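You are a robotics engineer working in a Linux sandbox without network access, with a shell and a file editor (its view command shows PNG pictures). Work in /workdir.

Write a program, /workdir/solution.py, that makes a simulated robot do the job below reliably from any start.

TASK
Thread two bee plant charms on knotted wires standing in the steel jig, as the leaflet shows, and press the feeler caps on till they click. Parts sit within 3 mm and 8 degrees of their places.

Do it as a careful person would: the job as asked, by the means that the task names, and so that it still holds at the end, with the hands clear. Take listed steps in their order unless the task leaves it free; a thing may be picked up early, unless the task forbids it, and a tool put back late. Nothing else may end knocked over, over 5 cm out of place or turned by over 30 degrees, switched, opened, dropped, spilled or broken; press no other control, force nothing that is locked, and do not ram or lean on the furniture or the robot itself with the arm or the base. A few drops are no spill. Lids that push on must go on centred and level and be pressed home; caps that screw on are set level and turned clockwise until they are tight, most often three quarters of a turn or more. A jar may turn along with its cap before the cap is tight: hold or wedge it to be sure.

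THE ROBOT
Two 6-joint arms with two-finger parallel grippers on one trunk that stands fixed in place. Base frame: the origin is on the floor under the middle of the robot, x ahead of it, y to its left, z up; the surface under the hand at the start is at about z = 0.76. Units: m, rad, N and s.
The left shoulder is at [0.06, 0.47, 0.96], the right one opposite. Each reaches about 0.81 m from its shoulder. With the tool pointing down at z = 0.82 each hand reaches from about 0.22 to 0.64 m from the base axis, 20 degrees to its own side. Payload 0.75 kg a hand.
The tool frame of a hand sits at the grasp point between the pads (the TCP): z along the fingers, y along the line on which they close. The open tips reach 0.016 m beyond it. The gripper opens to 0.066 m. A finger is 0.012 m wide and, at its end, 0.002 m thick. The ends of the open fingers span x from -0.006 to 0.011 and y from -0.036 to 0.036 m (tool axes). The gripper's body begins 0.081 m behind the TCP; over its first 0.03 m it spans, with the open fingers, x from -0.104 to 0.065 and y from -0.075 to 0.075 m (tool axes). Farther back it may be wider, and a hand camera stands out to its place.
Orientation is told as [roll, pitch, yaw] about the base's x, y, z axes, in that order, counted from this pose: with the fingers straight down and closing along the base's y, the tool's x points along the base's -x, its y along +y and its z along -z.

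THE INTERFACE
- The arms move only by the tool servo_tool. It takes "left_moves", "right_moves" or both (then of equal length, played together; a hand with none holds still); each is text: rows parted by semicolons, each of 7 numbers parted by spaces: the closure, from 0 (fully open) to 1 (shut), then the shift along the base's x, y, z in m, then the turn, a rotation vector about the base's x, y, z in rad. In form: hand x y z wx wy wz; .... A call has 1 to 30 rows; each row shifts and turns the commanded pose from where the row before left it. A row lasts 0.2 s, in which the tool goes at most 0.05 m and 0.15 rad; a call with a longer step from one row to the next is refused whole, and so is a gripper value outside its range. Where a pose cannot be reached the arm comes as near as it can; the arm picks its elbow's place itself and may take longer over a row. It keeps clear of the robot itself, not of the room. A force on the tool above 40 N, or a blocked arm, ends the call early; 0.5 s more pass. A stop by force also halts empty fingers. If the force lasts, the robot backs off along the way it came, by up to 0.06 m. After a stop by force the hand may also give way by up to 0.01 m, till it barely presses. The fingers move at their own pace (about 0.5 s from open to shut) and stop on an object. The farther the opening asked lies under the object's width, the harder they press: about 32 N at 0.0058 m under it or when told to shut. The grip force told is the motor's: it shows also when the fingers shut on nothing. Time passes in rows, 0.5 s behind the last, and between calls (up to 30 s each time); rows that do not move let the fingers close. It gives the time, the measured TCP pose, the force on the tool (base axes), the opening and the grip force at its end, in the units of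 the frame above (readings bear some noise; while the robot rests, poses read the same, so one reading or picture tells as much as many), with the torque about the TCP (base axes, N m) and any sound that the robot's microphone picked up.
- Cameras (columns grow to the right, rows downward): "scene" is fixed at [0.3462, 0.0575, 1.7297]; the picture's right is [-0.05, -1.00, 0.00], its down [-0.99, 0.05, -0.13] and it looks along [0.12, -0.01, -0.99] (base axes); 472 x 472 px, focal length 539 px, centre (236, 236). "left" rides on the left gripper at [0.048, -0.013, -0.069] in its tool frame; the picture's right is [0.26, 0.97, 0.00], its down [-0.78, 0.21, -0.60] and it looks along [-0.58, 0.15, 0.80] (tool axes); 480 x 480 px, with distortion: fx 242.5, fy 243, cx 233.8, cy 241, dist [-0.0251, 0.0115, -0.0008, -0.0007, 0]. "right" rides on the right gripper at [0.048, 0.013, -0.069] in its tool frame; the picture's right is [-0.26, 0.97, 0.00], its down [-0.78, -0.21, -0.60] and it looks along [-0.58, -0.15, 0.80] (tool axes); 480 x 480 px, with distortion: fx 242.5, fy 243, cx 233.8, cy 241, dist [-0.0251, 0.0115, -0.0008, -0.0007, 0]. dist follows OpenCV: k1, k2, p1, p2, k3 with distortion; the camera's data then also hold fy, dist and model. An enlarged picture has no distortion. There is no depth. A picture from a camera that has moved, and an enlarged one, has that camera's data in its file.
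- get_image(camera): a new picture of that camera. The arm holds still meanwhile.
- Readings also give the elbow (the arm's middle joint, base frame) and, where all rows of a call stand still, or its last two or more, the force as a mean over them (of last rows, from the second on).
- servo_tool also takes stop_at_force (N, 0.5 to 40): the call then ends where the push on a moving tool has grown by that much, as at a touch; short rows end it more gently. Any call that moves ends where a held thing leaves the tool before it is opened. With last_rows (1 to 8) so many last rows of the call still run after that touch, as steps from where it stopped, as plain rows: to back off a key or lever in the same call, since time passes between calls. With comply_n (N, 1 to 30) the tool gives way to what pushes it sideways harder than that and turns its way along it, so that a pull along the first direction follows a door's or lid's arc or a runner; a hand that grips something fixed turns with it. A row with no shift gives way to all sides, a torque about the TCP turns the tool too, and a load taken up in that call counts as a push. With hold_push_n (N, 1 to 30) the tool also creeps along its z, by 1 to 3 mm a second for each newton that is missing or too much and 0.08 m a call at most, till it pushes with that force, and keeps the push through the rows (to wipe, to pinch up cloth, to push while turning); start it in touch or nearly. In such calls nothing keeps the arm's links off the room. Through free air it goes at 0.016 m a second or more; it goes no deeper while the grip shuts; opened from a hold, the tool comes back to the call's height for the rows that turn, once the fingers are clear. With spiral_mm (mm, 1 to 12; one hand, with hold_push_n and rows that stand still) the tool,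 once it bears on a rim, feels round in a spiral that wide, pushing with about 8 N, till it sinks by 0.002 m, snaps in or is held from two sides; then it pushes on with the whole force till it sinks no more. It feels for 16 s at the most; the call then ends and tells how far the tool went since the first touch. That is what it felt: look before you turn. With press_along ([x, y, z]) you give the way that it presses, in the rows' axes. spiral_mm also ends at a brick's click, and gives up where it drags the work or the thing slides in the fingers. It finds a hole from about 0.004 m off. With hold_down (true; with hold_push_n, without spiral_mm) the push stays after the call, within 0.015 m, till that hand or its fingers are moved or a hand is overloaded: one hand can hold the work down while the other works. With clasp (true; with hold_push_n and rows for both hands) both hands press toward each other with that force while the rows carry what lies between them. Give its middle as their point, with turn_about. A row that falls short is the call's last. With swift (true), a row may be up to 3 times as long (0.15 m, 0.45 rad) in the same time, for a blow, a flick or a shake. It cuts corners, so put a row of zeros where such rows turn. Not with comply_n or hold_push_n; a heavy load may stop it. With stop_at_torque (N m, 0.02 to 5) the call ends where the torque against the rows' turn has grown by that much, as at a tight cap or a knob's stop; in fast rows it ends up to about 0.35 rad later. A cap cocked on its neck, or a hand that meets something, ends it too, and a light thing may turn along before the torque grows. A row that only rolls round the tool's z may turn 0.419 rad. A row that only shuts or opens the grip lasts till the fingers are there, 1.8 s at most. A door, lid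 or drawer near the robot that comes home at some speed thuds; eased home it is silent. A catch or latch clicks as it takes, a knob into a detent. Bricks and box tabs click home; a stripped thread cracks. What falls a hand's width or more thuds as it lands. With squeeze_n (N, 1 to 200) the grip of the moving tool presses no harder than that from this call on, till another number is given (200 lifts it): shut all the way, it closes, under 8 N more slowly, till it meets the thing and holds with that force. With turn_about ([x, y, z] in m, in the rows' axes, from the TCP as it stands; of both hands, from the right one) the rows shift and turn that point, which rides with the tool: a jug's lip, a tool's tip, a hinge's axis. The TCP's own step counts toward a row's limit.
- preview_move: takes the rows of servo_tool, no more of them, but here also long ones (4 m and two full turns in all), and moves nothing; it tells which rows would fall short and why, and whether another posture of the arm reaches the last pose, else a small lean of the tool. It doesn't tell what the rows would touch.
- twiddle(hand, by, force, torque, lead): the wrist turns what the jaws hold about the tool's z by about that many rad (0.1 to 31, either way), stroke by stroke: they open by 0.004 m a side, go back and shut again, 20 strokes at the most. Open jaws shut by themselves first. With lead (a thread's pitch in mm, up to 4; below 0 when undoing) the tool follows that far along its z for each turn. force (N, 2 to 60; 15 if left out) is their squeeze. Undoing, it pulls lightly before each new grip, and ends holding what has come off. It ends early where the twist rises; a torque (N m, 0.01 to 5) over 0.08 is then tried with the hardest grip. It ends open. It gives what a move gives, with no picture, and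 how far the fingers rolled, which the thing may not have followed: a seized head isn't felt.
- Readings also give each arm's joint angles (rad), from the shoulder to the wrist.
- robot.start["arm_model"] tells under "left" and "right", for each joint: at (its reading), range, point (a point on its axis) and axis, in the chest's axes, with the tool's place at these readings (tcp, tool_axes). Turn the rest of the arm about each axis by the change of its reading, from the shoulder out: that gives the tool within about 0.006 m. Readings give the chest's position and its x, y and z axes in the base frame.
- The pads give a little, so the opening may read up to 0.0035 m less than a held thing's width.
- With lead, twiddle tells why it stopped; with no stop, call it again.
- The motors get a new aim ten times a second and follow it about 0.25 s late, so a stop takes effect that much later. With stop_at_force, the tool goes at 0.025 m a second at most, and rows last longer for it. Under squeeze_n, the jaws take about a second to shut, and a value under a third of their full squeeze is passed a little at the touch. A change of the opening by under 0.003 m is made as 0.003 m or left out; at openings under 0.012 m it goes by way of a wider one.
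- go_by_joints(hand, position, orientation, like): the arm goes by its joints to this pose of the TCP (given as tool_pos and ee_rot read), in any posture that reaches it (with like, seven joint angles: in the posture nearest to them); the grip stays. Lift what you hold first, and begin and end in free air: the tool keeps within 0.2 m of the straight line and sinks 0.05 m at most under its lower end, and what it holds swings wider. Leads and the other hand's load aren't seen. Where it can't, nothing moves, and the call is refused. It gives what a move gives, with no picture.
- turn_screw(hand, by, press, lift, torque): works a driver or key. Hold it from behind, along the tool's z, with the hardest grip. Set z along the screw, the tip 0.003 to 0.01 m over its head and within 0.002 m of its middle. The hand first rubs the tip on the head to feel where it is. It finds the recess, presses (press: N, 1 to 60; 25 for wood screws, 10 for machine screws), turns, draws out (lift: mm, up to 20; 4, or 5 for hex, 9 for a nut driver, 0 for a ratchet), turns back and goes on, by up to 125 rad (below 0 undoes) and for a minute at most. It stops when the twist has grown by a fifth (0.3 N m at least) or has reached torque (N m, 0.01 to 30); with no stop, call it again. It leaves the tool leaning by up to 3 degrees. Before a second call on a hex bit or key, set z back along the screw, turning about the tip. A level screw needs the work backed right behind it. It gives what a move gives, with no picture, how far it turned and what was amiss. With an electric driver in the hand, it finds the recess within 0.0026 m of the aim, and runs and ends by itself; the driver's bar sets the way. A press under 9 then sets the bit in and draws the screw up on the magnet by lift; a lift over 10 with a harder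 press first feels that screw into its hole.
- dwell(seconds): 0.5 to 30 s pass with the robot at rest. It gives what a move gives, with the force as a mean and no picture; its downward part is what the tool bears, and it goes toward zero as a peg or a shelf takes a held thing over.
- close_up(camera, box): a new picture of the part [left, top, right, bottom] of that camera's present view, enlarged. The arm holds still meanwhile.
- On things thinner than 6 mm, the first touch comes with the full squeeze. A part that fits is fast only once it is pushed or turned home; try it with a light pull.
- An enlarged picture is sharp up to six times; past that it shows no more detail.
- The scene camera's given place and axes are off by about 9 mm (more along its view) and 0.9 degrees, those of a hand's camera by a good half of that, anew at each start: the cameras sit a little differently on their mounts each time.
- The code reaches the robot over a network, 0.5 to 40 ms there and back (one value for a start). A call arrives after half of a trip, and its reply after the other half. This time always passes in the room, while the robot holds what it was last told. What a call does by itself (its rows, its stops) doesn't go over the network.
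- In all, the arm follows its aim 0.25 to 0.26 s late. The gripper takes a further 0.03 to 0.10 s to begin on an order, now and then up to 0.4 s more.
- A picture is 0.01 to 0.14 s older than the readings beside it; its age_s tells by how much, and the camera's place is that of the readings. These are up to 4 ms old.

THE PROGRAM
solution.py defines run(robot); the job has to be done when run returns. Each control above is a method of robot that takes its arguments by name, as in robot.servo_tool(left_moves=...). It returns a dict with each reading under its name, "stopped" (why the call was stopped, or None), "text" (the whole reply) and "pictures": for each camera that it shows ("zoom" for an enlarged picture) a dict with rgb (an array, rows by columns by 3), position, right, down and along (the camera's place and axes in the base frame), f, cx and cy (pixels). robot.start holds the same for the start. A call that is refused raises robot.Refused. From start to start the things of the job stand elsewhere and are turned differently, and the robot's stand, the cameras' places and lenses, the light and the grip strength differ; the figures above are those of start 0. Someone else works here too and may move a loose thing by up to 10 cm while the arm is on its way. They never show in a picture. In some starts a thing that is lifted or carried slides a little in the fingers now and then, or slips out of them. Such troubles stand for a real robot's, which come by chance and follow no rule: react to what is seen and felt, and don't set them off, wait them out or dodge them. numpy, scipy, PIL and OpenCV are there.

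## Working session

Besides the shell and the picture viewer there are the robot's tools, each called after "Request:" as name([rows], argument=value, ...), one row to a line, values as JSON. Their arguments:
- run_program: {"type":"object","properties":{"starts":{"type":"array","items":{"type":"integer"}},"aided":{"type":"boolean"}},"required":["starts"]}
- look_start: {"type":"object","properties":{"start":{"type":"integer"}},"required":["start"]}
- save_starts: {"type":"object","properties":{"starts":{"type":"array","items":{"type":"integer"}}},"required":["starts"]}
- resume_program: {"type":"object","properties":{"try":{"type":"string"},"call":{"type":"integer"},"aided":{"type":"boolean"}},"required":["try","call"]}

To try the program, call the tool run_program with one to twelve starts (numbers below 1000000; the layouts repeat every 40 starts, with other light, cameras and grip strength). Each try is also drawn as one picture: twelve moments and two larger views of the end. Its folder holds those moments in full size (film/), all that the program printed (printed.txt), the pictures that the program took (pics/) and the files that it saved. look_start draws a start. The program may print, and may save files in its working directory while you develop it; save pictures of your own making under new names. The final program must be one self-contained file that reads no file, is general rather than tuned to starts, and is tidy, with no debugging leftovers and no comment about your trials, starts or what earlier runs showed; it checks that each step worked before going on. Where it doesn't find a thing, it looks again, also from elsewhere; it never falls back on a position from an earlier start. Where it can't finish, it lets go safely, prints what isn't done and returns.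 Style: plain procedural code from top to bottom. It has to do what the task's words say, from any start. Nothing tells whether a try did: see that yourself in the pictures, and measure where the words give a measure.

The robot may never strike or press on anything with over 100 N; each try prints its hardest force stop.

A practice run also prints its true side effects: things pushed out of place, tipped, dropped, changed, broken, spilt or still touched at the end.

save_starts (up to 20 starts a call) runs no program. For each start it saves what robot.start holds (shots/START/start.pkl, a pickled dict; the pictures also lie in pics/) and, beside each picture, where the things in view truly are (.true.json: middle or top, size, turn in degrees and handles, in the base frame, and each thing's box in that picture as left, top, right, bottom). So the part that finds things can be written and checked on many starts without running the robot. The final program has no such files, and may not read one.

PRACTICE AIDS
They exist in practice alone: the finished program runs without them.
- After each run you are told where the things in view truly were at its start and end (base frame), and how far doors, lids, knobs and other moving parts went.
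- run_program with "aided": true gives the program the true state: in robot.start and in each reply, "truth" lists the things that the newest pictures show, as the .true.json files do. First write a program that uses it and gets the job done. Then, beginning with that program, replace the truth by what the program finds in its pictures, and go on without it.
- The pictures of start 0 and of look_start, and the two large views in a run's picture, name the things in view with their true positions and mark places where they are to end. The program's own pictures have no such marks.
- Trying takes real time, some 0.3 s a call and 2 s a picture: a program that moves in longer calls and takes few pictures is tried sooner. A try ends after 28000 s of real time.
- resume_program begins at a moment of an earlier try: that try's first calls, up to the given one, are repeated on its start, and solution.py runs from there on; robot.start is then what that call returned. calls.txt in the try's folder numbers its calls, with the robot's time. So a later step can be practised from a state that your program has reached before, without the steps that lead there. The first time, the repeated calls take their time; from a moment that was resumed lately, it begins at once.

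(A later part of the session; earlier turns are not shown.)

```bash
cd /workdir; cat src/40_grips.py
```

```text
# ---------------------------------------------------------------- choosing grips

DROPS = dict(wire=0, tail=12, body=12, collar=12, wings=2.5, head=4, cap=0)  # how far above its seat each part is let go
# How each part rests on a flat surface: its tilt and its turn about its own axis in degrees, and the height of its origin.
RESTS = dict(wire=((90, 0, 3.2),), tail=((0, 0, 5), (90, 0, 6)), body=((0, 0, 11), (90, 0, 7)), collar=((0, 0, 3.9),),
             head=((0, 0, 6), *((90, turn, 6.8) for turn in range(0, 360, 12))), cap=((0, 0, 5.3), (105, 0, 6.3), (-105, 0, 6.3)),
             wings=((0, 0, 5.8), (116, 0, 5.9), (-116, 0, 5.9), *((tilt, turn, 4.7) for tilt in (90, -90) for turn in (8, -8))))
# Places of a part between the pads, from their middle, each with its cost.
PADS = (((0, 0, -0.8), 0), ((0, 0, 0.5), 0.3), ((2, 0, 0.3), 0.5), ((-2, 0, 0.3), 0.5), ((0, 0, 1.5), 1.2))
TURNS = np.radians(np.arange(0, 360, 12))
RELAY = 3.0  # the cost of laying a part down and taking it anew


def pinches(kind):
    """The ways to pinch a part: the fingers' line as a frame's y, the two points of touch, a cost, whether the hole stays free."""
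    if kind == "wings":
        ways = [(spin(2, np.pi / 2 + slant), [[-4.5, 0, 0], [4.5, 0, 0]] @ spin(2, -slant)[:3, :3], 2 * abs(slant), True) for slant in (0, 0.3, -0.3)]
        ways += [(spin(2, np.pi / 2), [[-0.5, y, 4], [0.5, y, 4]], 3.5, True) for y in (19, -19)]
        ways += [(spin(0, slant), [[0, 27.55, 4.55], [0, -27.55, 4.55]], 6 + 8 * abs(slant), True) for slant in (0, 0.07, -0.07)]
        for y, top, bottom, cost in ((0, 4.05, -4.05, 0.3), (18.3, 11.8, -5.8, 0.8), (-18.3, 11.8, -5.8, 0.8)):
            ways += [(spin(1, slant) @ spin(0, np.pi / 2), [[0, y, top], [0, y, bottom]], cost + 3 * abs(slant), y != 0 and abs(slant) < 0.3)
                     for slant in (0, 0.2, -0.2, 0.4, -0.4)]
        return ways + [(line @ spin(2, np.pi), ends[::-1], *rest) for line, ends, *rest in ways]
    profile = np.array(PROFILES.get(kind, [(z, 2.7) for z in KNOT]))
    rim, ways = np.array([(0, side * radius, z) for z, radius in profile for side in (1, -1)]), []
    for slant in dict(wire=[0], body=[0, 18, -18, 90, -90], cap=[0, 30, -30, 55, -55], head=[0, 30, -30, 60, -60, 90, -90]).get(kind, [0, 90, -90]):
        line = spin(0, np.radians(slant))
        ends = [rim[reach > reach.max() - 0.15].mean(0) for reach in (rim @ line[:3, 1], -rim @ line[:3, 1])]
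        ways += [(turn @ line, carry(turn, ends), 0.6 * (slant != 0), slant == 0) for turn in spin(2, TURNS[:1 if abs(slant) == 90 else None])]
    return ways


def frills(kind, pose):
    """A part's feelers or wings as obstacles."""
    balls = load_balls(kind, pose)
    thin = (balls[:, 3] < 2) & (kind in ("wings", "cap"))
    return boxes(balls[thin, :3], 0, balls[thin, 3] - 1)


def make_grips(kind):
    """All the ways to hold a part: its pose in the tool frame, its width, a cost, and whether the hole stays free."""
    rows, pitches = [], spin(1, np.radians(np.arange(0, 360, 7.5)))
    for line, ends, cost, free in pinches(kind):
        grips = pitches @ inverse(frame(line[:3, :3], np.mean(ends, 0)))
        touch = np.abs(carry(grips, ends[0]))
        grips = shift(PAD - touch[:, 2:] * UP) @ grips
        fingers = np.array(finger_balls(2 * touch[0, 1] + 2))
        room = gaps(carry(inverse(grips), fingers[:, :3]), fingers[:, 3], frills(kind, np.eye(4))).min(1)
        rows += [(grip, round(2 * touch[0, 1]), cost, free) for grip in grips[(room > 0) & (touch[:, 0] < 3.2)]]
    return {name: np.array(column) for name, column in zip(("grip", "width", "cost", "free"), zip(*rows))}


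GRIPS = {kind: make_grips(kind) for kind in ORDER}


def present_grip(thing):
    return dict(grip=thing["grip"][None], width=np.array([thing["width"]]), cost=np.zeros(1), free=np.array([thing["free"]]))


def surroundings(things):
    return np.vstack([bench()] + [thing_boxes(thing) for thing in things])


def strain(joints):
    """A cost for postures near the ends of the joints' ranges; infinite where there is no posture."""
    room = np.minimum(joints - JOINT_LOW, JOINT_HIGH - joints)
    return np.nan_to_num((4 * np.maximum(0.25 - room, 0) + 15 * np.maximum(0.1 - room, 0)).sum(-1), nan=np.inf)


def reach_cost(hand, tools, openings, things, lifts=(0, 12, 35), need=(0.4, 3.0)):
    """The cost of coming straight down to each tool pose. Less room than need[0] is barred, more than need[1] is free."""
    joints = np.array([joints_for(hand, shift(lift * UP) @ tools) for lift in lifts])
    cost = np.where(np.ptp(joints, axis=0).max(-1) < 0.6, strain(joints).max(0), np.inf)
    room = np.where(np.isfinite(cost), need[1], -1)
    for opening in np.unique(openings):
        for postures in joints:
            tried = (room >= need[0]) & (openings == opening)
            if tried.any():
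                room[tried] = np.minimum(room[tried], clearance(hand, postures[tried], opening, things, far=need[1]))
    return cost + np.where(room < need[0], np.inf, 2 * (1 - room / need[1]) ** 2)


def lifts_of(thing):
    """Heights on the way up from a grip on a thing, up to where the hand is clear of it."""
    return (0, 20, 45) if thing["kind"] == "wire" else (0, 5, 12, 22, 35) + (55,) * ("hole" in thing)


def pick_cost(hand, thing, others):
    """For each grip, the cost of taking a part from among others, the exact grip, and how wide the fingers open for it."""
    kind, grips = thing["kind"], GRIPS[thing["kind"]]
    bead = load_balls(kind, thing["pose"])[SHAPES[kind]["balls"][:, 3] > 2]
    things = np.vstack([surroundings(others), frills(kind, thing["pose"]), boxes(bead[:, :3], 0, bead[:, 3] - 0.8)])
    costs, exact, openings = np.full(len(grips["cost"]), np.inf), grips["grip"].copy(), grips["width"].copy()
    tools = thing["pose"] @ inverse(grips["grip"])
    likely = np.flatnonzero((tools[:, 2, 2] < 0.1) & (np.abs(tools[:, 2, 1]) < 0.5) & ~np.isnan(joints_for(hand, tools)[:, 0]))
    for spare, extra in ((9, 0), (6, 0.3), (3.5, 1.0), (2, 2.0)):
        for pad, more in PADS:
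            tried = likely[costs[likely] > extra + more]
            moved = shift(pad) @ grips["grip"][tried]
            cost = extra + more + reach_cost(hand, thing["pose"] @ inverse(moved), grips["width"][tried] + spare, things,
                                             lifts_of(thing))
            if kind == "cap":  # fingers that reach below a cap would come to bear on the head bead
                cost += np.maximum(moved[:, :3, 2] @ pad, 0)
            better = cost < costs[tried]
            tried = tried[better]
            costs[tried], exact[tried], openings[tried] = cost[better], moved[better], grips["width"][tried] + spare
    costs += grips["cost"] + 3 * np.maximum(np.abs(tools[:, 2, 1]) - 0.1, 0)
    for failed in thing.get("failed", []):
        costs += 2 * np.exp(-((tools[:, :3, :3] - failed[:3, :3]) ** 2).sum((1, 2)) / 0.3)
    return costs, exact, openings


def blindness(hand, kind, grips):
    """For each grip, the share of the wire under the held part that the fingers hide from the hand's own camera."""
    marks, shares = carry(grips["grip"], mouth_of(kind) - np.outer(np.arange(6, 37, 5), UP)), np.zeros(len(grips["width"]))
    for width in np.unique(grips["width"]):
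        behind = hidden(ARM[hand]["mount"][:3, 3], marks[grips["width"] == width].reshape(-1, 3), finger_solids(width, 1.0)).any(1)
        shares[grips["width"] == width] = behind.reshape(-1, marks.shape[1]).mean(1)
    return shares


def thread_cost(hand, thing, hole, grips, slack=-1.0):
    """For each grip, the cost of threading a part at a hole of the jig, and its turn for it. It may be let go higher by the slack."""
    kind, others = thing["kind"], [other for other in all_but(thing) if other.get("hole") != hole]
    things = surroundings(others + [dict(kind=other["kind"], pose=seat(other["kind"], hole, yaw_of(other["pose"]))) for other in stack(hole)[1:]])
    turns = TURNS if kind in ROUND else np.array([0] if kind == "head" else [0, np.pi])
    attitudes = np.round(grips["grip"][:, :3, 2] if kind in ROUND else grips["grip"][:, :3].reshape(-1, 12), 3)
    _, firsts, which = np.unique(np.c_[attitudes + 0.0, grips["width"]], axis=0, return_index=True, return_inverse=True)
    tools = seat(kind, hole, turns)[:, None] @ inverse(grips["grip"][firsts])
    low, high = DROPS[kind] + slack, 45 if kind == "wire" else SEATS["wire"] + 20 - PROFILES[kind][0][0] - SEATS[kind]
    openings = np.tile(grips["width"][firsts] + 4, len(turns))
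    costs = reach_cost(hand, tools.reshape(-1, 4, 4), openings, things, np.linspace(low, high, 4), (0.5, 6)).reshape(len(turns), -1)
    sight = unit(carry(tools, PAD) - carry(tools, ARM[hand]["mount"][:3, 3]))
    costs += (np.maximum(-np.degrees(np.arcsin(sight[..., 2])) - 25, 0) / 40) ** 2 + 4 * np.maximum(tools[..., 2, 2] + 0.3, 0)
    best = tools[costs.argmin(0), np.arange(len(firsts))][which.ravel()] @ grips["grip"]
    costs = np.where(grips["free"], costs.min(0)[which.ravel()], np.inf)
    if kind != "wire":
        costs += 12 * np.maximum(blindness(hand, kind, grips) - 0.5, 0)
        for grip in STATE["in_vain"].get((kind, hand, hole), []):
            costs += 2.5 * np.exp(-((carry(grips["grip"], [10 * UP, -10 * UP]) - carry(grip, [10 * UP, -10 * UP])) ** 2).sum((1, 2)) / 40)
    return costs, yaw_of(inverse(STATE["jig"]) @ best)


def free_spots(thing):
    """Places with room to lay a part down: beside each arm, and between the arms."""
    middle = (inverse(STATE["table"]) @ ARM["left"]["base"])[1, 3]
    places = np.stack(np.meshgrid(np.arange(-128, 60, 6.0), np.arange(-310, 311, 6.0), [0.0]), -1).reshape(-1, 3)
    grid = carry(STATE["table"], places)
    grid[:, 2] = (np.abs(grid[:, :2]) < BOARD).all(1) * MAT_TOP
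    edge = np.abs((np.abs(grid[:, :2]) - BOARD).max(1))
    room = gaps(grid + 5 * UP, np.full(1, 20.0), np.delete(surroundings(all_but(thing)), [0, 1], 0)) + 20
    need = dict(wings=31, cap=22).get(thing["kind"], 18)
    penalty = np.where(np.minimum(room, edge) < need, np.inf, 4 * (50 - room) + 4 * np.maximum(35 - edge, 0))
    anchors = [(-70, 255), (-70, -255), (-122, middle + 130), (-122, middle - 130), (-122, middle), (-47, middle)]
    return grid[np.unique([(penalty + length(places[:, :2] - anchor)).argmin() for anchor in anchors])]


def resting_poses(kind):
    """The poses in which a part can be laid down at the origin."""
    middle = shift(-np.mean(KNOT) * UP * (kind == "wire"))
    return np.array([shift(height * UP) @ spin(2, yaw) @ spin(1, np.radians(tilt)) @ spin(2, np.radians(turn)) @ middle
                     for tilt, turn, height in RESTS[kind] for yaw in TURNS[:1 if kind in ROUND and tilt == 0 else None]])


def lay_costs(hand, thing, spots, poses, grips, tilt=0.1, drop=1.0):
    """Pairs of a resting pose and a grip with the pads about upright, and the cost of each pair a drop over each spot."""
    backs = inverse(grips["grip"])
    pairs = np.nonzero((np.abs(poses[:, 2, :3] @ backs[:, :3, 1].T) < tilt) & (poses[:, 2, :3] @ backs[:, :3, 2].T < -0.4))
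    tools, widths = poses[pairs[0]] @ backs[pairs[1]], grips["width"][pairs[1]]
    _, firsts, which = np.unique(np.c_[tools[:, :3].reshape(-1, 12).round(2) + 0.0, widths], axis=0, return_index=True, return_inverse=True)
    things = surroundings(all_but(thing))
    costs = [reach_cost(hand, shift(spot + drop * UP) @ tools[firsts], widths[firsts] + 8, things)[which.ravel()] for spot in spots]
    lying = 1.0 * (poses[pairs[0], 2, 2] < 0.5) * (thing["kind"] != "wings")
    return *pairs, np.reshape(costs, (len(spots), -1)) + lying


def plan_relays(thing, hole):
    """The least cost of getting a part threaded from each resting pose at each free spot, and from each grip of each hand."""
    kind, grips = thing["kind"], GRIPS[thing["kind"]]
    from_grip = {hand: thread_cost(hand, thing, hole, grips)[0] for hand in HANDS}
    spots, poses = free_spots(thing), resting_poses(kind)
    tables, from_rest = {hand: lay_costs(hand, thing, spots, poses, grips) for hand in HANDS}, np.full((len(spots), len(poses)), np.inf)
    for _ in range(3):
        for hand, (pose, grip, costs) in tables.items():
            for spot in range(len(spots)):
                np.minimum.at(from_rest[spot], pose, costs[spot] + grips["cost"][grip] + from_grip[hand][grip])
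        for hand, (pose, grip, costs) in tables.items():
            np.minimum.at(from_grip[hand], grip, (costs + from_rest[:, pose]).min(0) + RELAY)
    return dict(from_grip=from_grip, spots=spots, poses=poses, from_rest=from_rest)


def best_pick(picks, onward):
    """The cheapest of all hands' grips, given the cost of going on from each: cost, hand, grip's number."""
    return min(((picks[hand][0] + onward[hand]).min(), hand, (picks[hand][0] + onward[hand]).argmin()) for hand in HANDS)
```

```bash
cd /workdir; cat src/50_handle.py src/52_board.py
```

```text
# ---------------------------------------------------------------- taking parts, laying them down and pushing them

def move_off(hand, way, careful):
    """Shifts the tool along a way, the first part of it in small steps."""
    start = tool_pose(hand)
    if pushed(hand, 4):
        relax(hand)
    glide(hand, PAD, carry(start, PAD) + careful * unit(way), 4, 2, way)
    straight(hand, shift(way) @ start)


def withdraw(hand):
    """Takes the fingers away from what lies between them, along the freest line."""
    tool, steps = tool_pose(hand), np.array([2.0, 4, 7, 10, 14, 19, 25, 32, 42])
    ways = unit(np.vstack([UP, RNG.normal(0, 0.5, (200, 3)) + unit(UP - tool[:3, 2])]))
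    joints = joints_for(hand, shift(ways[:, None] * steps[:, None]) @ tool, 0.08)
    room, usable = np.full(joints.shape[:2], -3.0), ~np.isnan(joints[..., 0])
    if usable.any():
        room[usable] = clearance(hand, joints[usable], ARM[hand]["opening"], obstacles(hand, anywhere=0))
    best = (np.exp(-room / 2).sum(1) - 0.2 * ways[:, 2]).argmin()
    log("  withdraw", ways[best], room[best])  #DEV
    move_off(hand, steps[-1] * ways[best], 14)


def let_go(hand, rest):
    """Opens the fingers and withdraws them from a part that then comes to a resting pose."""
    arm, thing = ARM[hand], ARM[hand]["held"]
    if pushed(hand, 3):
        relax(hand)
    arm["held"] = None
    set_fingers(hand, arm["opening"] + (12 if 14 < arm["opening"] < 30 else 9))
    if thing:
        thing.update(pose=rest, doubt=0)
    withdraw(hand)


def own_view(hand, thing):
    """A picture of a thing at the fingers, from the camera that rides with them."""
    return look(hand, middle_of(thing), span_of(thing), 0.02)


def still_there(hand, thing, reach):
    """Corrects the pose of a thing by the camera of the hand that reaches for it. False if it has moved."""
    fit = refit(thing, [own_view(hand, thing)], reach, 0.03)
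    if believed(fit, 8):
        sight = unit(middle_of(thing) - camera_pose(hand)[:3, 3])
        thing["pose"] = shift(sight * ((middle_of(thing) - middle_of(dict(thing, pose=fit["pose"]))) @ sight)) @ fit["pose"]
    return borne_out(fit, 0.48)


def reach_for(hand, thing, grip):
    """Brings the open fingers around a thing. False if it has moved or they don't get there."""
    def tool(height):
        return shift(height * away) @ thing["pose"] @ inverse(grip)

    away = unit((thing["pose"] @ inverse(grip))[:3, 2] * [-1, -1, -0.5]) if thing["kind"] == "wire" else UP
    if not travel(hand, joints_for(hand, tool(lifts_of(thing)[-1]))) or not still_there(hand, thing, 2.5):
        return False
    straight(hand, tool(lifts_of(thing)[-1] - 15))
    for allowed in (1.4, 1.8, 2.4):
        glide(hand, PAD, carry(tool(9), PAD), 4, 2, -away)
        if not still_there(hand, thing, 1.5):
            return False
        glide(hand, PAD, carry(tool(0), PAD), 3, 0.8, -away)
        miss = carry(inverse(tool_pose(hand)) @ tool(0), PAD) - PAD
        log("  at grip", miss, STATE["reply"][hand + "_force"])  #DEV
        if length(miss) < allowed:
            return True
        if pushed(hand, 4):
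            relax(hand)
        glide(hand, PAD, carry(tool(15), PAD), 4, 2, away)
    return False


def grasp(hand, thing, picks, number):
    """Shuts the fingers on a thing with one of the grips that were weighed for it. False if they don't hold it."""
    kind, arm = thing["kind"], ARM[hand]
    grip, opening = picks[hand][1][number], picks[hand][2][number]
    log("grasp", kind, hand, show(thing["pose"]), "width", GRIPS[kind]["width"][number], "open", opening, "cost", picks[hand][0][number].round(1), "tool z", (thing["pose"] @ inverse(grip))[:3, 2], "x", (thing["pose"] @ inverse(grip))[:3, 0])  #DEV
    park(OTHER[hand])
    shape_fingers(hand, opening)
    if reach_for(hand, thing, grip):
        set_fingers(hand, 0, dict(wings=12, cap=200).get(kind, 15))
        log("  shut", arm["opening"], STATE["reply"][hand + "_finger_force"])  #DEV
        if -4 < arm["opening"] - GRIPS[kind]["width"][number] < 2.5:
            held = inverse(tool_pose(hand)) @ thing["pose"]
            held[1, 3] = grip[1, 3]
            thing.update(grip=held, width=arm["opening"], free=GRIPS[kind]["free"][number])
            arm["held"] = thing
            return True
        set_fingers(hand, opening)
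    if length(carry(tool_pose(hand), PAD) - middle_of(thing)) < 60:
        withdraw(hand)
    thing.update(doubt=6, failed=thing.get("failed", []) + [thing["pose"] @ inverse(grip)])
    return False


def take(hand, thing, picks, number):
    """Picks a loose part up. False if it isn't in the hand afterwards."""
    place = thing["pose"]
    if not grasp(hand, thing, picks, number):
        return False
    move_off(hand, lifts_of(thing)[-1] * UP, 28 if thing["kind"] == "wire" else 12)
    if not ARM[hand]["held"]:
        STATE["things"].append(dict(thing, pose=place, doubt=6, failed=thing.get("failed", []) + [tool_pose(hand)]))
    return ARM[hand]["held"] is thing


def regard_as(hand, pose):
    """Takes the held part to be at a world pose."""
    ARM[hand]["held"].update(pose=pose, grip=inverse(tool_pose(hand)) @ pose)


def hold_out(hand, thing):
    """Holds a part out between the arms: a wire upright, a bead with its mouth toward the other hand."""
    wanted = -UP if thing["kind"] == "wire" else unit([-0.3, -SIDE[hand], 0.3])
    tools = frame(Rotation.from_quat(RNG.normal(size=(3000, 4))).as_matrix(), carry(ARM[hand]["base"], [425, 0, 960])) @ shift(-PAD)
    joints = joints_for(hand, tools)
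    cost = 0.3 * effort(hand, joints) + 4 * (tools @ thing["grip"])[:, :3, 2] @ wanted + SIDE[hand] * tools[:, 1, 2]
    joints = joints[np.argsort(cost)[:60]]
    room = clearance(hand, joints, ARM[hand]["opening"], obstacles(hand, [thing]), load_balls(thing["kind"], thing["grip"]))
    return any(travel(hand, goal) for goal in joints[room > 10][:12:3])


def watching_span(thing):
    """How wide a picture has to be to show a held part and the fingers."""
    return max(span_of(thing) + 14, thing["width"] + 45, 56)


def study(hand, thing):
    """Finds exactly how a part sits in the fingers, with the cameras of both hands. False if that stays in doubt."""
    kind, views = thing["kind"], []
    if not (park(OTHER[hand]) and hold_out(hand, thing) and ARM[hand]["held"]):
        return False
    elevations, facing = ((-20, 35), np.zeros(3)) if kind == "wire" else ((-30, 75), -2 * thing["pose"][:3, 2])
    for _ in range(2):
        eyes = [camera_pose(hand)[:3, 3], carry(tool_pose(hand), -100 * UP)] + eyes_of(views)
        views += [aligned(view, hand) for view in look_from_elsewhere(OTHER[hand], thing, eyes, elevations, facing, watching_span(thing))]
    views.append(own_view(hand, thing))
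    if not ARM[hand]["held"]:
        return False
    pivot, fits = tool_pose(hand) @ shift(PAD), []
    for pitch in np.radians([0, 25, -25, 50, -50, 75, -75, 100, -100]):
        fits.append(refit(thing, views, 3, 0.25, pivot @ spin(1, pitch) @ inverse(pivot) @ thing["pose"]))
        fit = best_fit(fits)
        if believed(fit, 40) and borne_out(fit, 0.5):
            break
    log("  studied", show(fit["pose"]), twist_between(thing["grip"], inverse(tool_pose(hand)) @ fit["pose"]) * [57, 57, 57, 1, 1, 1], fit["scores"], round(fit["evidence"]), fit["pieces"].round())  #DEV
    if believed(fit, 40):
        regard_as(hand, fit["pose"])
    return believed(fit, 40) and len(views) > 1


def lay_down(hand, hole):
    """Lays the held part on a free spot, turned so that it is easily taken again and threaded at a hole."""
    thing = ARM[hand]["held"]
    plan, turns = plan_relays(thing, hole), spin(2, TURNS[:None if thing["kind"] in ROUND else 1])
    as_held = pointing(np.zeros(3), np.arange(-90, 91, 15), 25) @ thing["grip"]
    as_held[:, :3, 3] = (1 - min(load_balls(thing["kind"], frame(as_held[0, :3, :3])) @ [0, 0, 1, -1])) * UP
    poses = np.vstack([(plan["poses"][:, None] @ turns).reshape(-1, 4, 4), as_held, shift(3 * UP) @ as_held])
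    onward = np.repeat(np.minimum(plan["from_rest"], 20), len(turns), 1)
    onward = np.pad(onward, ((0, 0), (0, 2 * len(as_held))), constant_values=25)
    rests, _, costs = lay_costs(hand, thing, plan["spots"], poses, present_grip(thing), np.where(onward[0] < 25, 0.35, 1)[:, None], 2.7)
    costs = costs + onward[:, rests] + 3 * np.abs((poses[rests] @ inverse(thing["grip"]))[:, 2, 1])
    park(OTHER[hand])
    for choice in np.argsort(costs, None)[:24:3]:
        spot, number = np.unravel_index(choice, costs.shape)
        rest = shift(plan["spots"][spot]) @ poses[rests[number]]
        log("lay down", show(rest), costs[spot, number].round(1))  #DEV
        if np.isfinite(costs[spot, number]) and travel(hand, joints_for(hand, shift(35 * UP) @ rest @ inverse(thing["grip"]))):
            straight(hand, shift(14 * UP) @ rest @ inverse(thing["grip"]))
            glide(hand, thing["grip"][:3, 3], rest[:3, 3] - 0.8 * UP, 3, 0.7, -UP)
            log("  laid", show(thing["pose"]), STATE["reply"][hand + "_force"])  #DEV
            let_go(hand, rest)
            thing.update(doubt=6, failed=[])
            break
    return not ARM[hand]["held"]


def pushed_poses(thing, tools, ways, stroke):
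    """Where strokes of the shut fingers along level ways would leave a part."""
    balls, fingers = SHAPES[thing["kind"]]["balls"], np.array(finger_balls(0))[:42]
    poses, rows = np.tile(thing["pose"], (len(tools), 1, 1)), np.arange(len(tools))
    gyration = np.mean(length(balls[:, :3]) ** 2) + 20
    for step in np.arange(1, stroke + 1):
        centres = carry(poses, balls[:, :3])
        apart = centres[:, :, None] - carry(shift(step * ways) @ tools, fingers[:, :3])[:, None]
        depth = (balls[:, 3:] + fingers[:, 3] - length(apart)).reshape(len(tools), -1)
        touched, finger = np.divmod(depth.argmax(1), len(fingers))
        normal = unit(unit(apart[rows, touched, finger] * [1, 1, 0]) + 0.3 * ways)
        lever = np.cross(centres[rows, touched] - poses[:, :3, 3], normal)[:, 2]
        slide = np.maximum(depth.max(1), 0) / (1 + lever ** 2 / gyration)
        poses = frame(spin(2, slide * lever / gyration)[:, :3, :3] @ poses[:, :3, :3], poses[:, :3, 3] + slide[:, None] * normal)
    return poses


def remoteness(poses):
    """How far parts lie beyond where they are handy: toward the end of the arms' reach, or toward the table's near edge."""
    reach = np.minimum(*[length((poses[..., :3, 3] - shoulder_of(hand))[..., :2]) for hand in HANDS])
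    return np.maximum(reach - 640, 0) + 4 * np.maximum(-120 - (inverse(STATE["table"]) @ poses)[..., 0, 3], 0)


def plan_pushes(hand, thing, others, stroke, count=12000):
    """Random strokes of the shut fingers that would bring a part into the open: cost, tool at the start, way, and its new pose."""
    balls, draw = load_balls(thing["kind"], thing["pose"]), lambda low, high: RNG.uniform(low, high, count)
    floor = MAT_TOP * (np.abs(thing["pose"][:2, 3]) < BOARD).all()
    ways, aims = spin(2, draw(-np.pi, np.pi))[:, :3, 0], balls[RNG.integers(len(balls), size=count)]
    starts = aims[:, :3] - ways * (aims[:, 3] + draw(2, 9))[:, None] + RNG.normal(0, 3, (count, 3))
    starts[:, 2] = floor + draw(1.5, 5)
    tools = pointing(starts, draw(-130, 70) * SIDE[hand], draw(0, 50), draw(-180, 180)) @ shift([-PAD[0], 0, -TIP])
    costs, things = np.zeros(count), surroundings(others)
    for run, lifts, around in ((0, lifts_of(thing), np.vstack([things, thing_boxes(thing)])), (stroke / 2, (0,), things), (stroke, (0, 12, 35), things)):
        usable = np.isfinite(costs)
        costs[usable] += reach_cost(hand, shift(run * ways[usable]) @ tools[usable], np.zeros(usable.sum()), around, lifts) / 2
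    best = np.argsort(costs)[:min(400, np.isfinite(costs).sum())]
    if len(best) == 0:
        return []
    poses = pushed_poses(thing, tools[best], ways[best], stroke)
    walls = np.delete(things, [0, 1][:1 + (floor > 0)], 0)
    before = gaps(balls[:, :3], balls[:, 3], walls, 18)
    room = gaps(carry(poses, SHAPES[thing["kind"]]["balls"][:, :3]), balls[:, 3], walls, 18)
    moved = length(carry(inverse(thing["pose"]) @ poses, SHAPES[thing["kind"]]["balls"][:, :3]) - SHAPES[thing["kind"]]["balls"][:, :3]).mean(1)
    outward = remoteness(poses) - remoteness(thing["pose"])
    usable = (room.min(1) > min(before.min(), 0) - 1.5) & (moved > 3) & (outward < 25)
    costs = costs[best] - 0.4 * (room.mean(1) - before.mean()) - 0.05 * moved + 0.1 * outward
    return [(costs[k], hand, tools[best[k]], ways[best[k]] * stroke, poses[k]) for k in np.argsort(costs) if usable[k]]


def least_pick_cost(thing, others):
    return min(pick_cost(hand, thing, others)[0].min() for hand in HANDS)


def choose_push(thing):
    """The stroke after which, or after a few more like it, a part is most easily taken; None if there is none."""
    def outcome(push):
        poses = [np.linalg.matrix_power(push[4] @ inverse(thing["pose"]), more) @ push[4] for more in range(3)]
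        return push[0] + min(min(least_pick_cost(dict(thing, pose=pose), others), 8) + 1.5 * more for more, pose in enumerate(poses))

    others, unlike = all_but(thing), []
    for push in sorted((push for hand in HANDS for stroke in (12, 24) for push in plan_pushes(hand, thing, others, stroke)), key=lambda push: push[0]):
        if len(unlike) < 16 and all(np.abs((push[4] - other[4])[:3] * [30, 30, 30, 1]).max() > 6 for other in unlike):
            unlike.append(push)
    return min(unlike, key=outcome, default=None)


def push_free(thing):
    """Pushes a part that no grip reaches a little way into the open. False if that can't be done either."""
    push = choose_push(thing)
    if push is None:
        return False
    _, hand, tool, way, pose = push
    log("push", thing["kind"], hand, show(thing["pose"]), "->", show(pose), "from", carry(tool, PAD), "way", way, "tool z", tool[:3, 2], "y", tool[:3, 1], round(push[0], 1))  #DEV
    park(OTHER[hand])
    shape_fingers(hand, 0, 15)
    grip, tip = inverse(tool) @ thing["pose"], np.array([PAD[0], 0, TIP])
    if reach_for(hand, thing, grip):
        glide(hand, tip, carry(thing["pose"] @ inverse(grip), tip) + way, 3, 1.5, way)
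        log("  pushed to", carry(tool_pose(hand), tip), STATE["reply"][hand + "_force"])  #DEV
        thing["pose"] = pose
    withdraw(hand)
    thing["doubt"] = 10
    return True


# ---------------------------------------------------------------- sliding the board away from parts at its rim

SLIDE = 37.0  # the board stays within this distance of where it was found
GIVE = 7.0  # how much less the board slides than the joints tell, as the arm bends


def on_table(thing):
    return (np.abs(thing["pose"][:2, 3]) > BOARD).any()


def rim_gap(kind, pose):
    """How far a part on the table is from the board's rim."""
    balls = load_balls(kind, pose)
    return ((np.abs(balls[:, :2]) - BOARD).max(1) - balls[:, 3]).min()


def shift_world(change):
    """Notes that all but the board and its load has moved, as seen from the board. Its rim shoves parts that it meets."""
    STATE["table"] = change @ STATE["table"]
    for hand in HANDS:
        ARM[hand]["base"] = change @ ARM[hand]["base"]
    for thing in STATE["things"]:
        pose, shoved = thing["pose"].copy(), 0
        if on_table(thing):
            back, least = unit(pose[:3, 3] - carry(change, pose[:3, 3])), min(rim_gap(thing["kind"], pose), 0)
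            pose = change @ pose
            while rim_gap(thing["kind"], pose) < least - 1 and shoved < 2 * SLIDE:
                pose, shoved = shift(back) @ pose, shoved + 1
        thing.update(pose=pose, shoved=shoved)


def note_slide(change):
    """Like shift_world(), and the loose parts have to be looked at again."""
    shift_world(change)
    log("  board now", show(inverse(STATE["table"])), [(thing["kind"], thing["shoved"]) for thing in STATE["things"] if thing["shoved"]])  #DEV
    for thing in STATE["things"]:
        if "hole" not in thing:
            thing["doubt"] = max(thing["doubt"], 2 + 3 * on_table(thing) + 5 * (thing["shoved"] > 0))


def follow_board(views):
    """Notes how far the board has slid unawares, by some whole pictures, and returns them with their poses set right."""
    rows, misses, trust = [], [], 1
    for view in views:
        if fit := search_board(view):
            x, y = view["pose"][:2, 3]
            rows.append(fit[1][:, 2:5] @ [[1, 0, 0], [-y, 1, 0], [x, 0, 1]])
            misses.append(fit[1] @ twist_between(view["pose"], fit[0]))
    if len(rows) < 3:
        return views
    for slack in (60, 30, 15, 8, 5, 5):
        turn, x, y = motion = np.linalg.lstsq(np.vstack(np.multiply(rows, trust)), np.multiply(np.array(misses)[..., None], trust).ravel(), rcond=None)[0]
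        trust = 1 / (1 + (length(misses - rows @ motion)[:, None, None] / slack) ** 2)
    log("  follow", round(np.degrees(turn), 2), round(x, 1), round(y, 1), length(misses - rows @ motion).round(1))  #DEV
    change = shift([x, y, 0]) @ spin(2, turn)
    if length(motion * [BOARD[1], 1, 1]) < 2:
        return views
    note_slide(change)
    return [dict(view, pose=change @ view["pose"]) for view in views]


def block_of(hand):
    return np.r_[BLOCKS[HANDS.index(hand)], BLOCK_TOP - 10]


def block_grip(hand, way):
    """A hand's best hold on the block on its side for drawing the board along a way: cost and tool pose."""
    x, y, heading, lean, roll = (column.ravel() for column in np.meshgrid([-6, -3, 0], [-6, 0, 6], [0, 90, -90], np.arange(0, 61, 10), [0, 180]))
    tools = pointing(block_of(hand) + np.c_[x, y, 0 * x], heading, lean, roll) @ shift(-PAD)
    tools = tools[np.where(heading == 0, y == 0, x == 0)]
    costs = reach_cost(hand, tools, np.full(len(tools), 34), surroundings(STATE["things"]), (0, 12, 35), (1.5, 5))
    costs += strain(joints_for(hand, shift(way) @ tools))
    return costs.min(), tools[costs.argmin()]


def slides():
    """The ways along which each hand draws the board smoothly: toward its shoulder and away from it."""
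    ways = [(hand, run * unit((block_of(hand) - shoulder_of(hand)) * [1, 1, 0])) for hand in HANDS for run in (-42, -30, -20, 20, 30, 42)]
    return [(hand, way) for hand, way in ways if length(way - STATE["table"][:3, 3]) < SLIDE]


def drag(hand, way):
    """Draws what the fingers hold slowly along a way, with no more than a moderate force."""
    arm, goal = ARM[hand], tool_pose(hand)[:3, 3] + way + GIVE * unit(way)
    for _ in range(25):
        left = goal - tool_pose(hand)[:3, 3]
        log("   drag", left, round(np.degrees(yaw_of(tool_pose(hand))), 1), STATE["reply"][hand + "_force"], STATE["reply"][hand + "_torque"], arm["opening"])  #DEV
        if left @ unit(way) < 2 or length(STATE["reply"][hand + "_force"]) > 32:
            break
        step = 4 * unit(unit(way) + np.clip(left[2] / 8, -0.5, 0.5) * UP)
        aim = solve_joints(hand, shift(step @ arm["base"][:3, :3]) @ links(hand, arm["aim"])[2])
        if np.isnan(aim).any() or not send_aims(hand, np.linspace(arm["aim"], aim, 5)[1:]):
            break
    relax(hand)


def slide_board(hand, way):
    """Slides the board along a way by one of its blocks and finds it anew. False if the hand doesn't get there."""
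    cost, tool = block_grip(hand, way)
    log("SLIDE", way, hand, round(cost, 1), carry(tool, PAD), "tool z", tool[:3, 2], "x", tool[:3, 0])  #DEV
    park(OTHER[hand])
    shape_fingers(hand, 34)
    if not travel(hand, joints_for(hand, shift(35 * UP) @ tool)):
        return False
    straight(hand, shift(18 * UP) @ tool)
    glide(hand, PAD, carry(tool, PAD), 4, 1.5, -UP)
    set_fingers(hand, 0)
    before = tool_pose(hand)
    log("  block", carry(before, PAD), ARM[hand]["opening"])  #DEV
    if 18 < ARM[hand]["opening"] < 25:
        drag(hand, way)
    turn = spin(2, twist_between(tool_pose(hand), before)[2])
    note_slide(shift((before[:3, 3] - carry(turn, tool_pose(hand)[:3, 3])) * [1, 1, 0]) @ turn)
    set_fingers(hand, 36)
    withdraw(hand)
    follow_board(survey_views())
    return True
```

```bash
cd /workdir; cat src/55_thread.py src/60_run.py
```

```text
# ---------------------------------------------------------------- threading and pressing

def mouth_of(kind):
    """The point of a part that goes first: the wire's lower end, or the mouth of a bead's hole."""
    return (-WIRE if kind == "wire" else PROFILES[kind][0][0]) * UP


def entrance(hole):
    """Where the next part goes in: the top of the wire, or else the hole of the jig."""
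    return stack(hole)[0]["pose"][:3, 3] if stack(hole) else carry(STATE["jig"], [0, HOLES[hole], JIG_TOP])


def over(thing, hole, turn, height):
    """The tool pose that holds a part upright with its mouth at a height over the entrance."""
    pose = frame(seat(thing["kind"], hole, turn)[:3, :3], entrance(hole) + height * UP - mouth_of(thing["kind"]))
    return pose @ inverse(thing["grip"])


def watch(hand, thing, hole, turn):
    """Brings the free hand's camera to where it sees the entrance from across the holding hand's line of sight."""
    def dislike(sides):
        level = unit(sides[:, :2])
        wires_in_line = np.exp(-(level @ STATE["jig"][:2, 0] / 0.3) ** 2)
        return 3 * (level @ own) ** 2 + 2 * sides[:, 2] ** 2 + (1 if into_jig else 8) * wires_in_line

    at, lowest = entrance(hole), SEATS[thing["kind"]] + DROPS[thing["kind"]] + mouth_of(thing["kind"])[2] - entrance(hole)[2]
    postures = [joints_for(hand, over(thing, hole, turn, height)) for height in np.linspace(lowest, 20, 4)[:3]]
    ARM[hand]["sweep"] = [joints for joints in postures if not np.isnan(joints[0])]
    own, into_jig = unit((camera_pose(hand)[:3, 3] - at)[:2]), thing["kind"] == "wire"
    marks = at + np.outer([1, 4, 10, 20, 30, 45] if into_jig else [-12, -6, -3, 0, 3, 10, 17, 22], UP)
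    placed = place_camera(OTHER[hand], marks, 50, (120, 330), (10, 55) if into_jig else (-10, 50), dislike, [thing])
    ARM[hand]["sweep"] = []
    return placed


def locate_entrance(hole, views, reach):
    """Finds the jig, or the wire at a hole, in views that are taken as exact. False if one of them doesn't show it."""
    views, standing = [dict(view, slack=0.1) for view in views], stack(hole)
    if not standing:
        fit = fit_jig(views, reach)
        if shown_by_all(fit, 20):
            STATE["jig"] = fit["pose"]
        return shown_by_all(fit, 20)
    seen = False
    if standing[-1]["kind"] in ("wings", "head"):
        fit = refit(standing[-1], views, reach, 0.05)
        if shown_by_all(fit, 12):
            STATE["jig"] = shift((fit["pose"][2, 3] - standing[-1]["pose"][2, 3]) * UP) @ STATE["jig"]
            lean_through(hole, fit["pose"][:3, 3])
            seen, reach = True, 1.2
    fit = fit_wire(standing[0], views, reach)
    if shown_by_all(fit, 8):
        lean_through(hole, fit["pose"][:3, 3])
    return seen or shown_by_all(fit, 8)


def measure(hand, thing, hole, reach):
    """Looks with both hands whether the held part has slid, and where the entrance is. False if that isn't seen."""
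    if not ARM[hand]["held"]:
        return False
    kind, span = thing["kind"], watching_span(thing) + 25 * (thing["kind"] == "wire")
    at = (entrance(hole) + middle_of(thing)) / 2 - 6 * UP
    views = [look(hand, at, span, 0.02), aligned(look(OTHER[hand], at, span), hand)]
    kept = refine(kind, thing["pose"], views, (1e-3,) * 3 + (0.02,) * 3, [thing], (0.8, 0.5, 0.35, 0.35))
    fit = refit(thing, views, 2.5, 0.15)
    log("  kept", kept["scores"], round(kept["evidence"]), kept["offsets"][1])  #DEV
    if believed(fit, 20) and fit["evidence"] > 1.15 * kept["evidence"] + 3:
        log("  SLID")  #DEV
        regard_as(hand, fit["pose"])
    else:
        fit = kept
    if fit["scores"][1] > SURE:
        views[1] = dict(views[1], centre=views[1]["centre"] + fit["offsets"][1] * scale_at(views[1], at))
    return locate_entrance(hole, views, reach) and fit["score"] > 0.5


def enter(hand, thing, hole, turn):
    """Brings the held part's mouth down through the entrance, anew each time that it comes to bear on something."""
    mouth = mouth_of(thing["kind"])
    for attempt in range(4):
        if not measure(hand, thing, hole, 6):
            break
        straight(hand, over(thing, hole, turn, 14))
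        glide(hand, carry(thing["grip"], mouth), entrance(hole) + 6 * UP, 3, 1.5, -UP)
        if measure(hand, thing, hole, 3):
            aside = spin(2, RNG.uniform(0, 7))[:3, 0] * 0.5 * (attempt > 1)
            glide(hand, carry(thing["grip"], mouth), entrance(hole) + aside - 5 * UP, 2.5, 1.2, -UP)
            seen = measure(hand, thing, hole, 4)
            place = carry(thing["pose"], mouth) - entrance(hole)
            log("  in", seen, place, STATE["reply"][hand + "_force"])  #DEV
            if clicked() or (seen and place[2] < -2.8 and length(place[:2]) < 1.8):
                return True
        height = (carry(thing["pose"], mouth) - entrance(hole))[2]
        move_off(hand, (18 - height) * UP, max(6 - height, 3))
    return False


def clicked():
    return "snap" in STATE["heard"] or "click" in STATE["heard"]


def press(hand, tip, lowest):
    """Presses a tool point straight down, ever harder, until there is a click or it has come down to a height."""
    arm, start = ARM[hand], carry(tool_pose(hand), tip)
    for _ in range(16):
        place, per_joint = tip_slopes(hand, tip)
        log("   press", place, STATE["reply"][hand + "_force"], STATE["heard"])  #DEV
        if clicked() or place[2] < lowest or STATE["reply"][hand + "_force"][2] > 28:
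            break
        back = arm["base"][:3, :3].T @ (start - place) * [0.6, 0.6, 0]
        aim = arm["aim"] + per_joint @ (-2.2 * UP) / STIFFNESS + np.linalg.solve(jacobian(hand, arm["aim"]), np.r_[0, 0, 0, back])
        if not send_aims(hand, np.linspace(arm["aim"], aim, 3)[1:]):
            break
    relax(hand)


def set_home(hand, thing, hole, turn, drop):
    """Takes a held part that is on its wire down to a height over its seat, or presses it on if it is a cap, and lets go."""
    rest, mouth = seat(thing["kind"], hole, turn), mouth_of(thing["kind"])
    if thing["kind"] != "cap":
        glide(hand, carry(thing["grip"], mouth), carry(rest, mouth) + drop * UP, 5, 1.2)
    elif hole not in STATE["capped"]:
        press(hand, thing["grip"][:3, 3], SEATS["cap"] - 7)
        STATE["capped"] += [hole] * clicked()
    log("  home", show(thing["pose"]), STATE["reply"][hand + "_force"])  #DEV
    let_go(hand, shift((rest[2, 3] - thing["pose"][2, 3]) * UP) @ thing["pose"])


def thread(hand, thing, hole, turn):
    """Threads the held part at a hole, or stands a wire in it. False if the part stays in the hand or isn't there afterwards."""
    STATE["heard"] = ""
    log("thread", thing["kind"], hand, hole, round(np.degrees(turn)), "tool z", over(thing, hole, turn, 20)[:3, 2], "x", over(thing, hole, turn, 20)[:3, 0])  #DEV
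    if not (park(OTHER[hand]) and travel(hand, joints_for(hand, over(thing, hole, turn, 20))) and ARM[hand]["held"]):
        return False
    if any(watch(hand, thing, hole, turn) and enter(hand, thing, hole, turn) for _ in range(2) if ARM[hand]["held"]):
        set_home(hand, thing, hole, turn, DROPS[thing["kind"]])
    STATE["jig"] = shift(-STATE["jig"][2, 3] * UP) @ STATE["jig"]
    lean_through(hole, entrance(hole))
    if not ARM[hand]["held"] and seen_in_place(thing, hole):
        return True
    find_jig()
    if ARM[hand]["held"]:
        return False
    placed = seen_in_place(thing, hole)
    if not placed:
        forget(thing)
    return placed


def wrong_turn(thing):
    """How far a threaded part is turned about the wire from the nearest turn that the leaflet shows."""
    period = 2 * np.pi if thing["kind"] == "head" else np.pi
    return 0 if thing["kind"] in ROUND else (yaw_of(inverse(STATE["jig"]) @ thing["pose"]) + period / 2) % period - period / 2


def fault_of(thing, turn, height=2.3):
    """What is wrong with a threaded part, given how many degrees and mm it may be off; None if nothing is."""
    high = thing["pose"][2, 3] - SEATS[thing["kind"]]
    if thing["kind"] == "cap" and thing["hole"] not in STATE["capped"]:
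        return "has not clicked"
    if abs(np.degrees(wrong_turn(thing))) > turn:
        return "is turned by %.0f degrees" % np.degrees(wrong_turn(thing))
    return "sits %.1f mm too high" % high if high > height else None


def righted(thing):
    """The pose of a threaded part when it is turned right, or as far toward that as one grip allows."""
    return nudged(thing["pose"], np.r_[-np.clip(wrong_turn(thing), -0.7, 0.7) * UP, 0, 0, 0])


def righting_cost(hand, thing, costs, grips, openings):
    """For each grip on a threaded part, the cost of shutting the fingers, turning it right and going up from there."""
    usable, found = np.isfinite(costs) & GRIPS[thing["kind"]]["free"], np.full(len(costs), np.inf)
    things = surroundings([other for other in all_but(thing) if other is not stack(thing["hole"])[0]])
    stages = ((thing["pose"], GRIPS[thing["kind"]]["width"], (0,), (-0.3, 2)), (righted(thing), openings, lifts_of(thing), (0.4, 7)))
    found[usable] = sum(np.minimum(reach_cost(hand, pose @ inverse(grips[usable]), widths[usable], things, lifts, need), 6)
                        for pose, widths, lifts, need in stages)
    return found


def reseat(thing):
    """Takes hold of a threaded part again, sets it right and looks at it."""
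    picks = {hand: pick_cost(hand, thing, all_but(thing)) for hand in HANDS}
    cost, hand, number = best_pick(picks, {hand: righting_cost(hand, thing, *picks[hand]) for hand in HANDS})
    STATE["heard"] = ""
    log("reseat", thing["kind"], fault_of(thing, 5), cost)  #DEV
    if np.isfinite(cost) and grasp(hand, thing, picks, number):
        views, rolls = [own_view(hand, thing)], np.arange(-3, 4) * 0.2  # a part may roll between the closing fingers
        fits = [refit(thing, views, 1, 0.05, thing["pose"] @ spin(2, roll)) for roll in rolls]
        fit = fits[np.argmax([fit["evidence"] for fit in fits] - 10.0 * (rolls != 0))]
        if believed(fit, 20):
            regard_as(hand, fit["pose"])
        log("  regripped", show(thing["pose"]))  #DEV
        turn = yaw_of(inverse(STATE["jig"]) @ thing["pose"]) - wrong_turn(thing)
        straight(hand, righted(thing) @ inverse(thing["grip"]), 3)
        set_home(hand, thing, thing["hole"], turn, 0.3)
    STATE["things"] = all_but(thing) + [thing]
    thing["doubt"] = 2
    if not inspect(thing) and thing is stack(thing["hole"])[-1]:
        forget(thing)


def worst_fault():
    """The threaded part that is to be set right first, or None. A cap turns the whole charm along, and wings turn the head."""
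    for kind in ("cap", *ORDER[:-1]):
        for thing in parts(kind, True):
            if fault_of(thing, 5.5 if kind != "cap" and thing is stack(thing["hole"])[-1] else 6.8):
                return thing
    return None


def look_over(things):
    """Looks anew at those of some threaded parts whose turn matters."""
    for thing in things:
        if thing["kind"] not in ROUND:
            thing["doubt"] = 1
            inspect(thing)


def set_right():
    """Corrects threaded parts that sit too high, are turned or have not clicked, and looks at their neighbours afterwards."""
    for _ in range(8):
        if not (thing := worst_fault()):
            break
        reseat(thing)
        look_over(other for other in stack(thing["hole"]) if other is not thing)
# ---------------------------------------------------------------- the job

NAMES = dict(wire="wire", tail="tail bead", body="body bead", collar="collar bead", wings="pair of wings", head="head bead", cap="feeler cap")
AWKWARD = 3.5  # the cost from which a grip is too narrow or strained to count on


def prepare():
    """Calibrates both arms on the board and finds the parts. False if the board isn't seen well enough."""
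    views = calibrate_arms()
    if not views:
        return False
    for side in (1, -1):
        for kind, place in (("wire", [*BLOCKS[0], 133.3]), ("tail", [-50, 105, 20.3]), ("collar", [-50, 155, 19.5])):
            STATE["things"].append(dict(kind=kind, pose=shift(np.multiply(place, [1, side, 1])), doubt=2))
    survey(views, [])
    for kind in missing():
        find_parts(kind)
    return True


def cost_when_due(thing):
    """The cost of taking a loose part at its step, when the wires stand in the jig with the earlier parts on them."""
    earlier = ORDER[:ORDER.index(thing["kind"])]
    stacks = [dict(kind=kind, pose=seat(kind, hole)) for kind in earlier for hole in (0, 1)]
    return least_pick_cost(thing, stacks + [other for other in all_but(thing) if other["kind"] not in earlier])


def outlook(thing):
    """The least cost of taking a loose part now, when the first wire has gone to the jig, or at its own step."""
    stages = [all_but(thing)]
    for wire in parts("wire") if len(parts("wire")) == 2 else ():
        stages += [[other for other in stages[0] if other is not wire] + [dict(kind="wire", pose=seat("wire", hole))] for hole in (0, 1)]
    return min([cost_when_due(thing)] + [least_pick_cost(thing, others) for others in stages])


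def slide_cost(thing, way):
    """The outlook for a part after the board has slid along a way, with a surcharge for what its rim would shove."""
    things = STATE["things"]
    copies = STATE["things"] = [dict(other) for other in things]
    shift_world(shift(-way))
    (copy,) = (copy for copy, other in zip(copies, things) if other is thing)
    cost = min(outlook(copy), 10) - 0.12 * min(rim_gap(copy["kind"], copy["pose"]), 20)
    cost += sum(other["shoved"] * dict(body=0.06, cap=0.08).get(other["kind"], 0.03) for other in copies)
    STATE["things"] = []
    shift_world(shift(way))
    STATE["things"] = things
    return cost


def slide_away(thing):
    """Slides the board if that makes a part on it or beside it much easier to take. True if it has."""
    if rim_gap(thing["kind"], thing["pose"]) > 35:
        return False
    options = sorted(((slide_cost(thing, way) + 0.3 * block_grip(hand, way)[0], hand, way) for hand, way in slides()), key=lambda option: option[0])
    as_is = slide_cost(thing, np.zeros(3))
    log("slides", thing["kind"], [(round(option[0], 1), option[2][:2].round()) for option in options], round(as_is, 1))  #DEV
    return any(slide_board(hand, way) for cost, hand, way in options[:4] if cost < as_is - 1)


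def fetch_hemmed_in():
    """Moves those loose parts into the open that would be out of reach once both wires stand in the jig before them."""
    for kind in ("body", "wings", "head", "cap"):
        for attempt in range(6):
            for thing in find_parts(kind):
                if thing.get("judged") is not thing["pose"]:
                    thing.update(judged=thing["pose"], hemmed=thing["pose"][0, 3] > -BOARD[0] and cost_when_due(thing) > AWKWARD, stuck=False)
            hemmed = [thing for thing in parts(kind) if thing["hemmed"] and not thing["stuck"]]
            if not hemmed:
                break
            thing = hemmed[0]
            picks = {hand: pick_cost(hand, thing, all_but(thing)) for hand in HANDS}
            cost, hand, number = best_pick(picks, dict.fromkeys(HANDS, 0))
            log("HEMMED", kind, show(thing["pose"]), cost)  #DEV
            if cost > AWKWARD + attempt / 2 and slide_away(thing):
                continue
            later = cost > AWKWARD and outlook(thing) < min(cost - 1, AWKWARD + 2)
            if not later and cost > AWKWARD + 2 + attempt and push_free(thing):
                continue
            if later or not np.isfinite(cost):
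                thing["stuck"] = True
            elif take(hand, thing, picks, number):
                study(hand, thing)
                if ARM[hand]["held"] and not lay_down(hand, int(hand == "right")):
                    return False
    for thing in STATE["things"]:
        thing["stuck"] = False
    return True


def hindrance(wire, hole):
    """How hard the parts that are still hemmed in would be to take with this wire standing at this hole."""
    after = all_but(wire) + [dict(kind="wire", pose=seat("wire", hole))]
    return sum(min(least_pick_cost(thing, [other for other in after if other is not thing]), 10)
               for thing in STATE["things"] if thing.get("hemmed"))


def choose_next(kind, plans):
    """Which loose part of a kind goes to which hole next: cost, hand, grip's number, part, hole, and all grips' costs."""
    options = []
    for thing in parts(kind):
        picks = {hand: pick_cost(hand, thing, all_but(thing)) for hand in HANDS}
        for hole in open_holes(kind):
            if hole not in plans:
                plans[hole] = {hand: np.minimum(costs, 30) for hand, costs in plan_relays(thing, hole)["from_grip"].items()}
            options.append((*best_pick(picks, plans[hole]), thing, hole, picks))

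    def total(option):
        rest = [other[0] for other in options if other[3] is not option[3] and other[4] != option[4]]
        extra = hindrance(option[3], option[4]) if kind == "wire" and rest else 0
        return 1.05 * min(option[0], 40) + min(rest + [20]) + extra

    log("options", [(round(option[0], 1), option[1], option[3]["pose"][:2, 3].round(), option[4]) for option in options])  #DEV
    return min(options, key=total)


def deliver(hand, thing, hole, limit):
    """Threads a part that was just taken up, unless the way that it is held costs more than a limit."""
    for _ in range(6 if thing["kind"] == "wire" else 2):
        if ARM[hand]["held"] and study(hand, thing):
            (cost,), (turn,) = thread_cost(hand, thing, hole, present_grip(thing), 1.5)
            log("direct", cost)  #DEV
            if cost > limit or thread(hand, thing, hole, turn):
                break
            STATE["in_vain"].setdefault((thing["kind"], hand, hole), []).append(thing["grip"])


def add_part(kind):
    """Gets one more part of a kind to its place. False if it can't."""
    done, plans = len(parts(kind, True)), {}
    for attempt in range(12):
        if not find_parts(kind) or len(parts(kind, True)) > done:
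            break
        cost, hand, number, thing, hole, picks = choose_next(kind, plans)
        excess = best_pick(picks, dict.fromkeys(HANDS, 0))[0] - AWKWARD - attempt / 2
        if kind != "wire" and ((excess > 0 and slide_away(thing)) or (excess > 2 and push_free(thing))):
            continue
        if not np.isfinite(cost):
            thing["doubt"] = 2
        elif take(hand, thing, picks, number):
            deliver(hand, thing, hole, 4 + attempt + 9 * (kind == "wire"))
            if len(parts(kind, True)) > done or (ARM[hand]["held"] and (kind == "wire" or not lay_down(hand, hole))):
                break
            plans = {}
    return len(parts(kind, True)) > done


def assemble():
    """The leaflet's steps in their order, each for both charms. Ends early at a step that can't be done."""
    for kind in ORDER:
        for _ in range(4):
            if len(parts(kind, True)) < 2:
                log("=====", kind, len(parts(kind, True)), round(time.process_time()))  #DEV
                if (kind == "wire" and not fetch_hemmed_in()) or not add_part(kind):
                    return
                set_right()
        if len(parts(kind, True)) < 2:
            return
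        if kind in ("head", "cap"):
            look_over(stack(0) + stack(1))
            set_right()


def stand_back():
    """Sets down what a hand still holds and takes both hands clear."""
    for hand in HANDS:
        if ARM[hand]["held"]:
            lay_down(hand, 0)
    for hand in HANDS * 2:
        park(hand)


def report():
    faults = ["%d of 2 are in place: %s" % (len(parts(kind, True)), NAMES[kind]) for kind in ORDER if len(parts(kind, True)) < 2]
    faults += ["a %s %s" % (NAMES[thing["kind"]], fault_of(thing, 8, 3)) for thing in stack(0) + stack(1) if fault_of(thing, 8, 3)]
    print("Not done: " + "; ".join(faults) if faults else "Both charms are threaded and their caps have clicked on.")


def run(robot):
    wake(robot)
    try:
        if prepare():
            assemble()
        else:
            print("The board was not seen well enough to start.")
    except robot.Refused as refusal:
        print("The robot refused a call:", refusal)
    stand_back()
    report()
```

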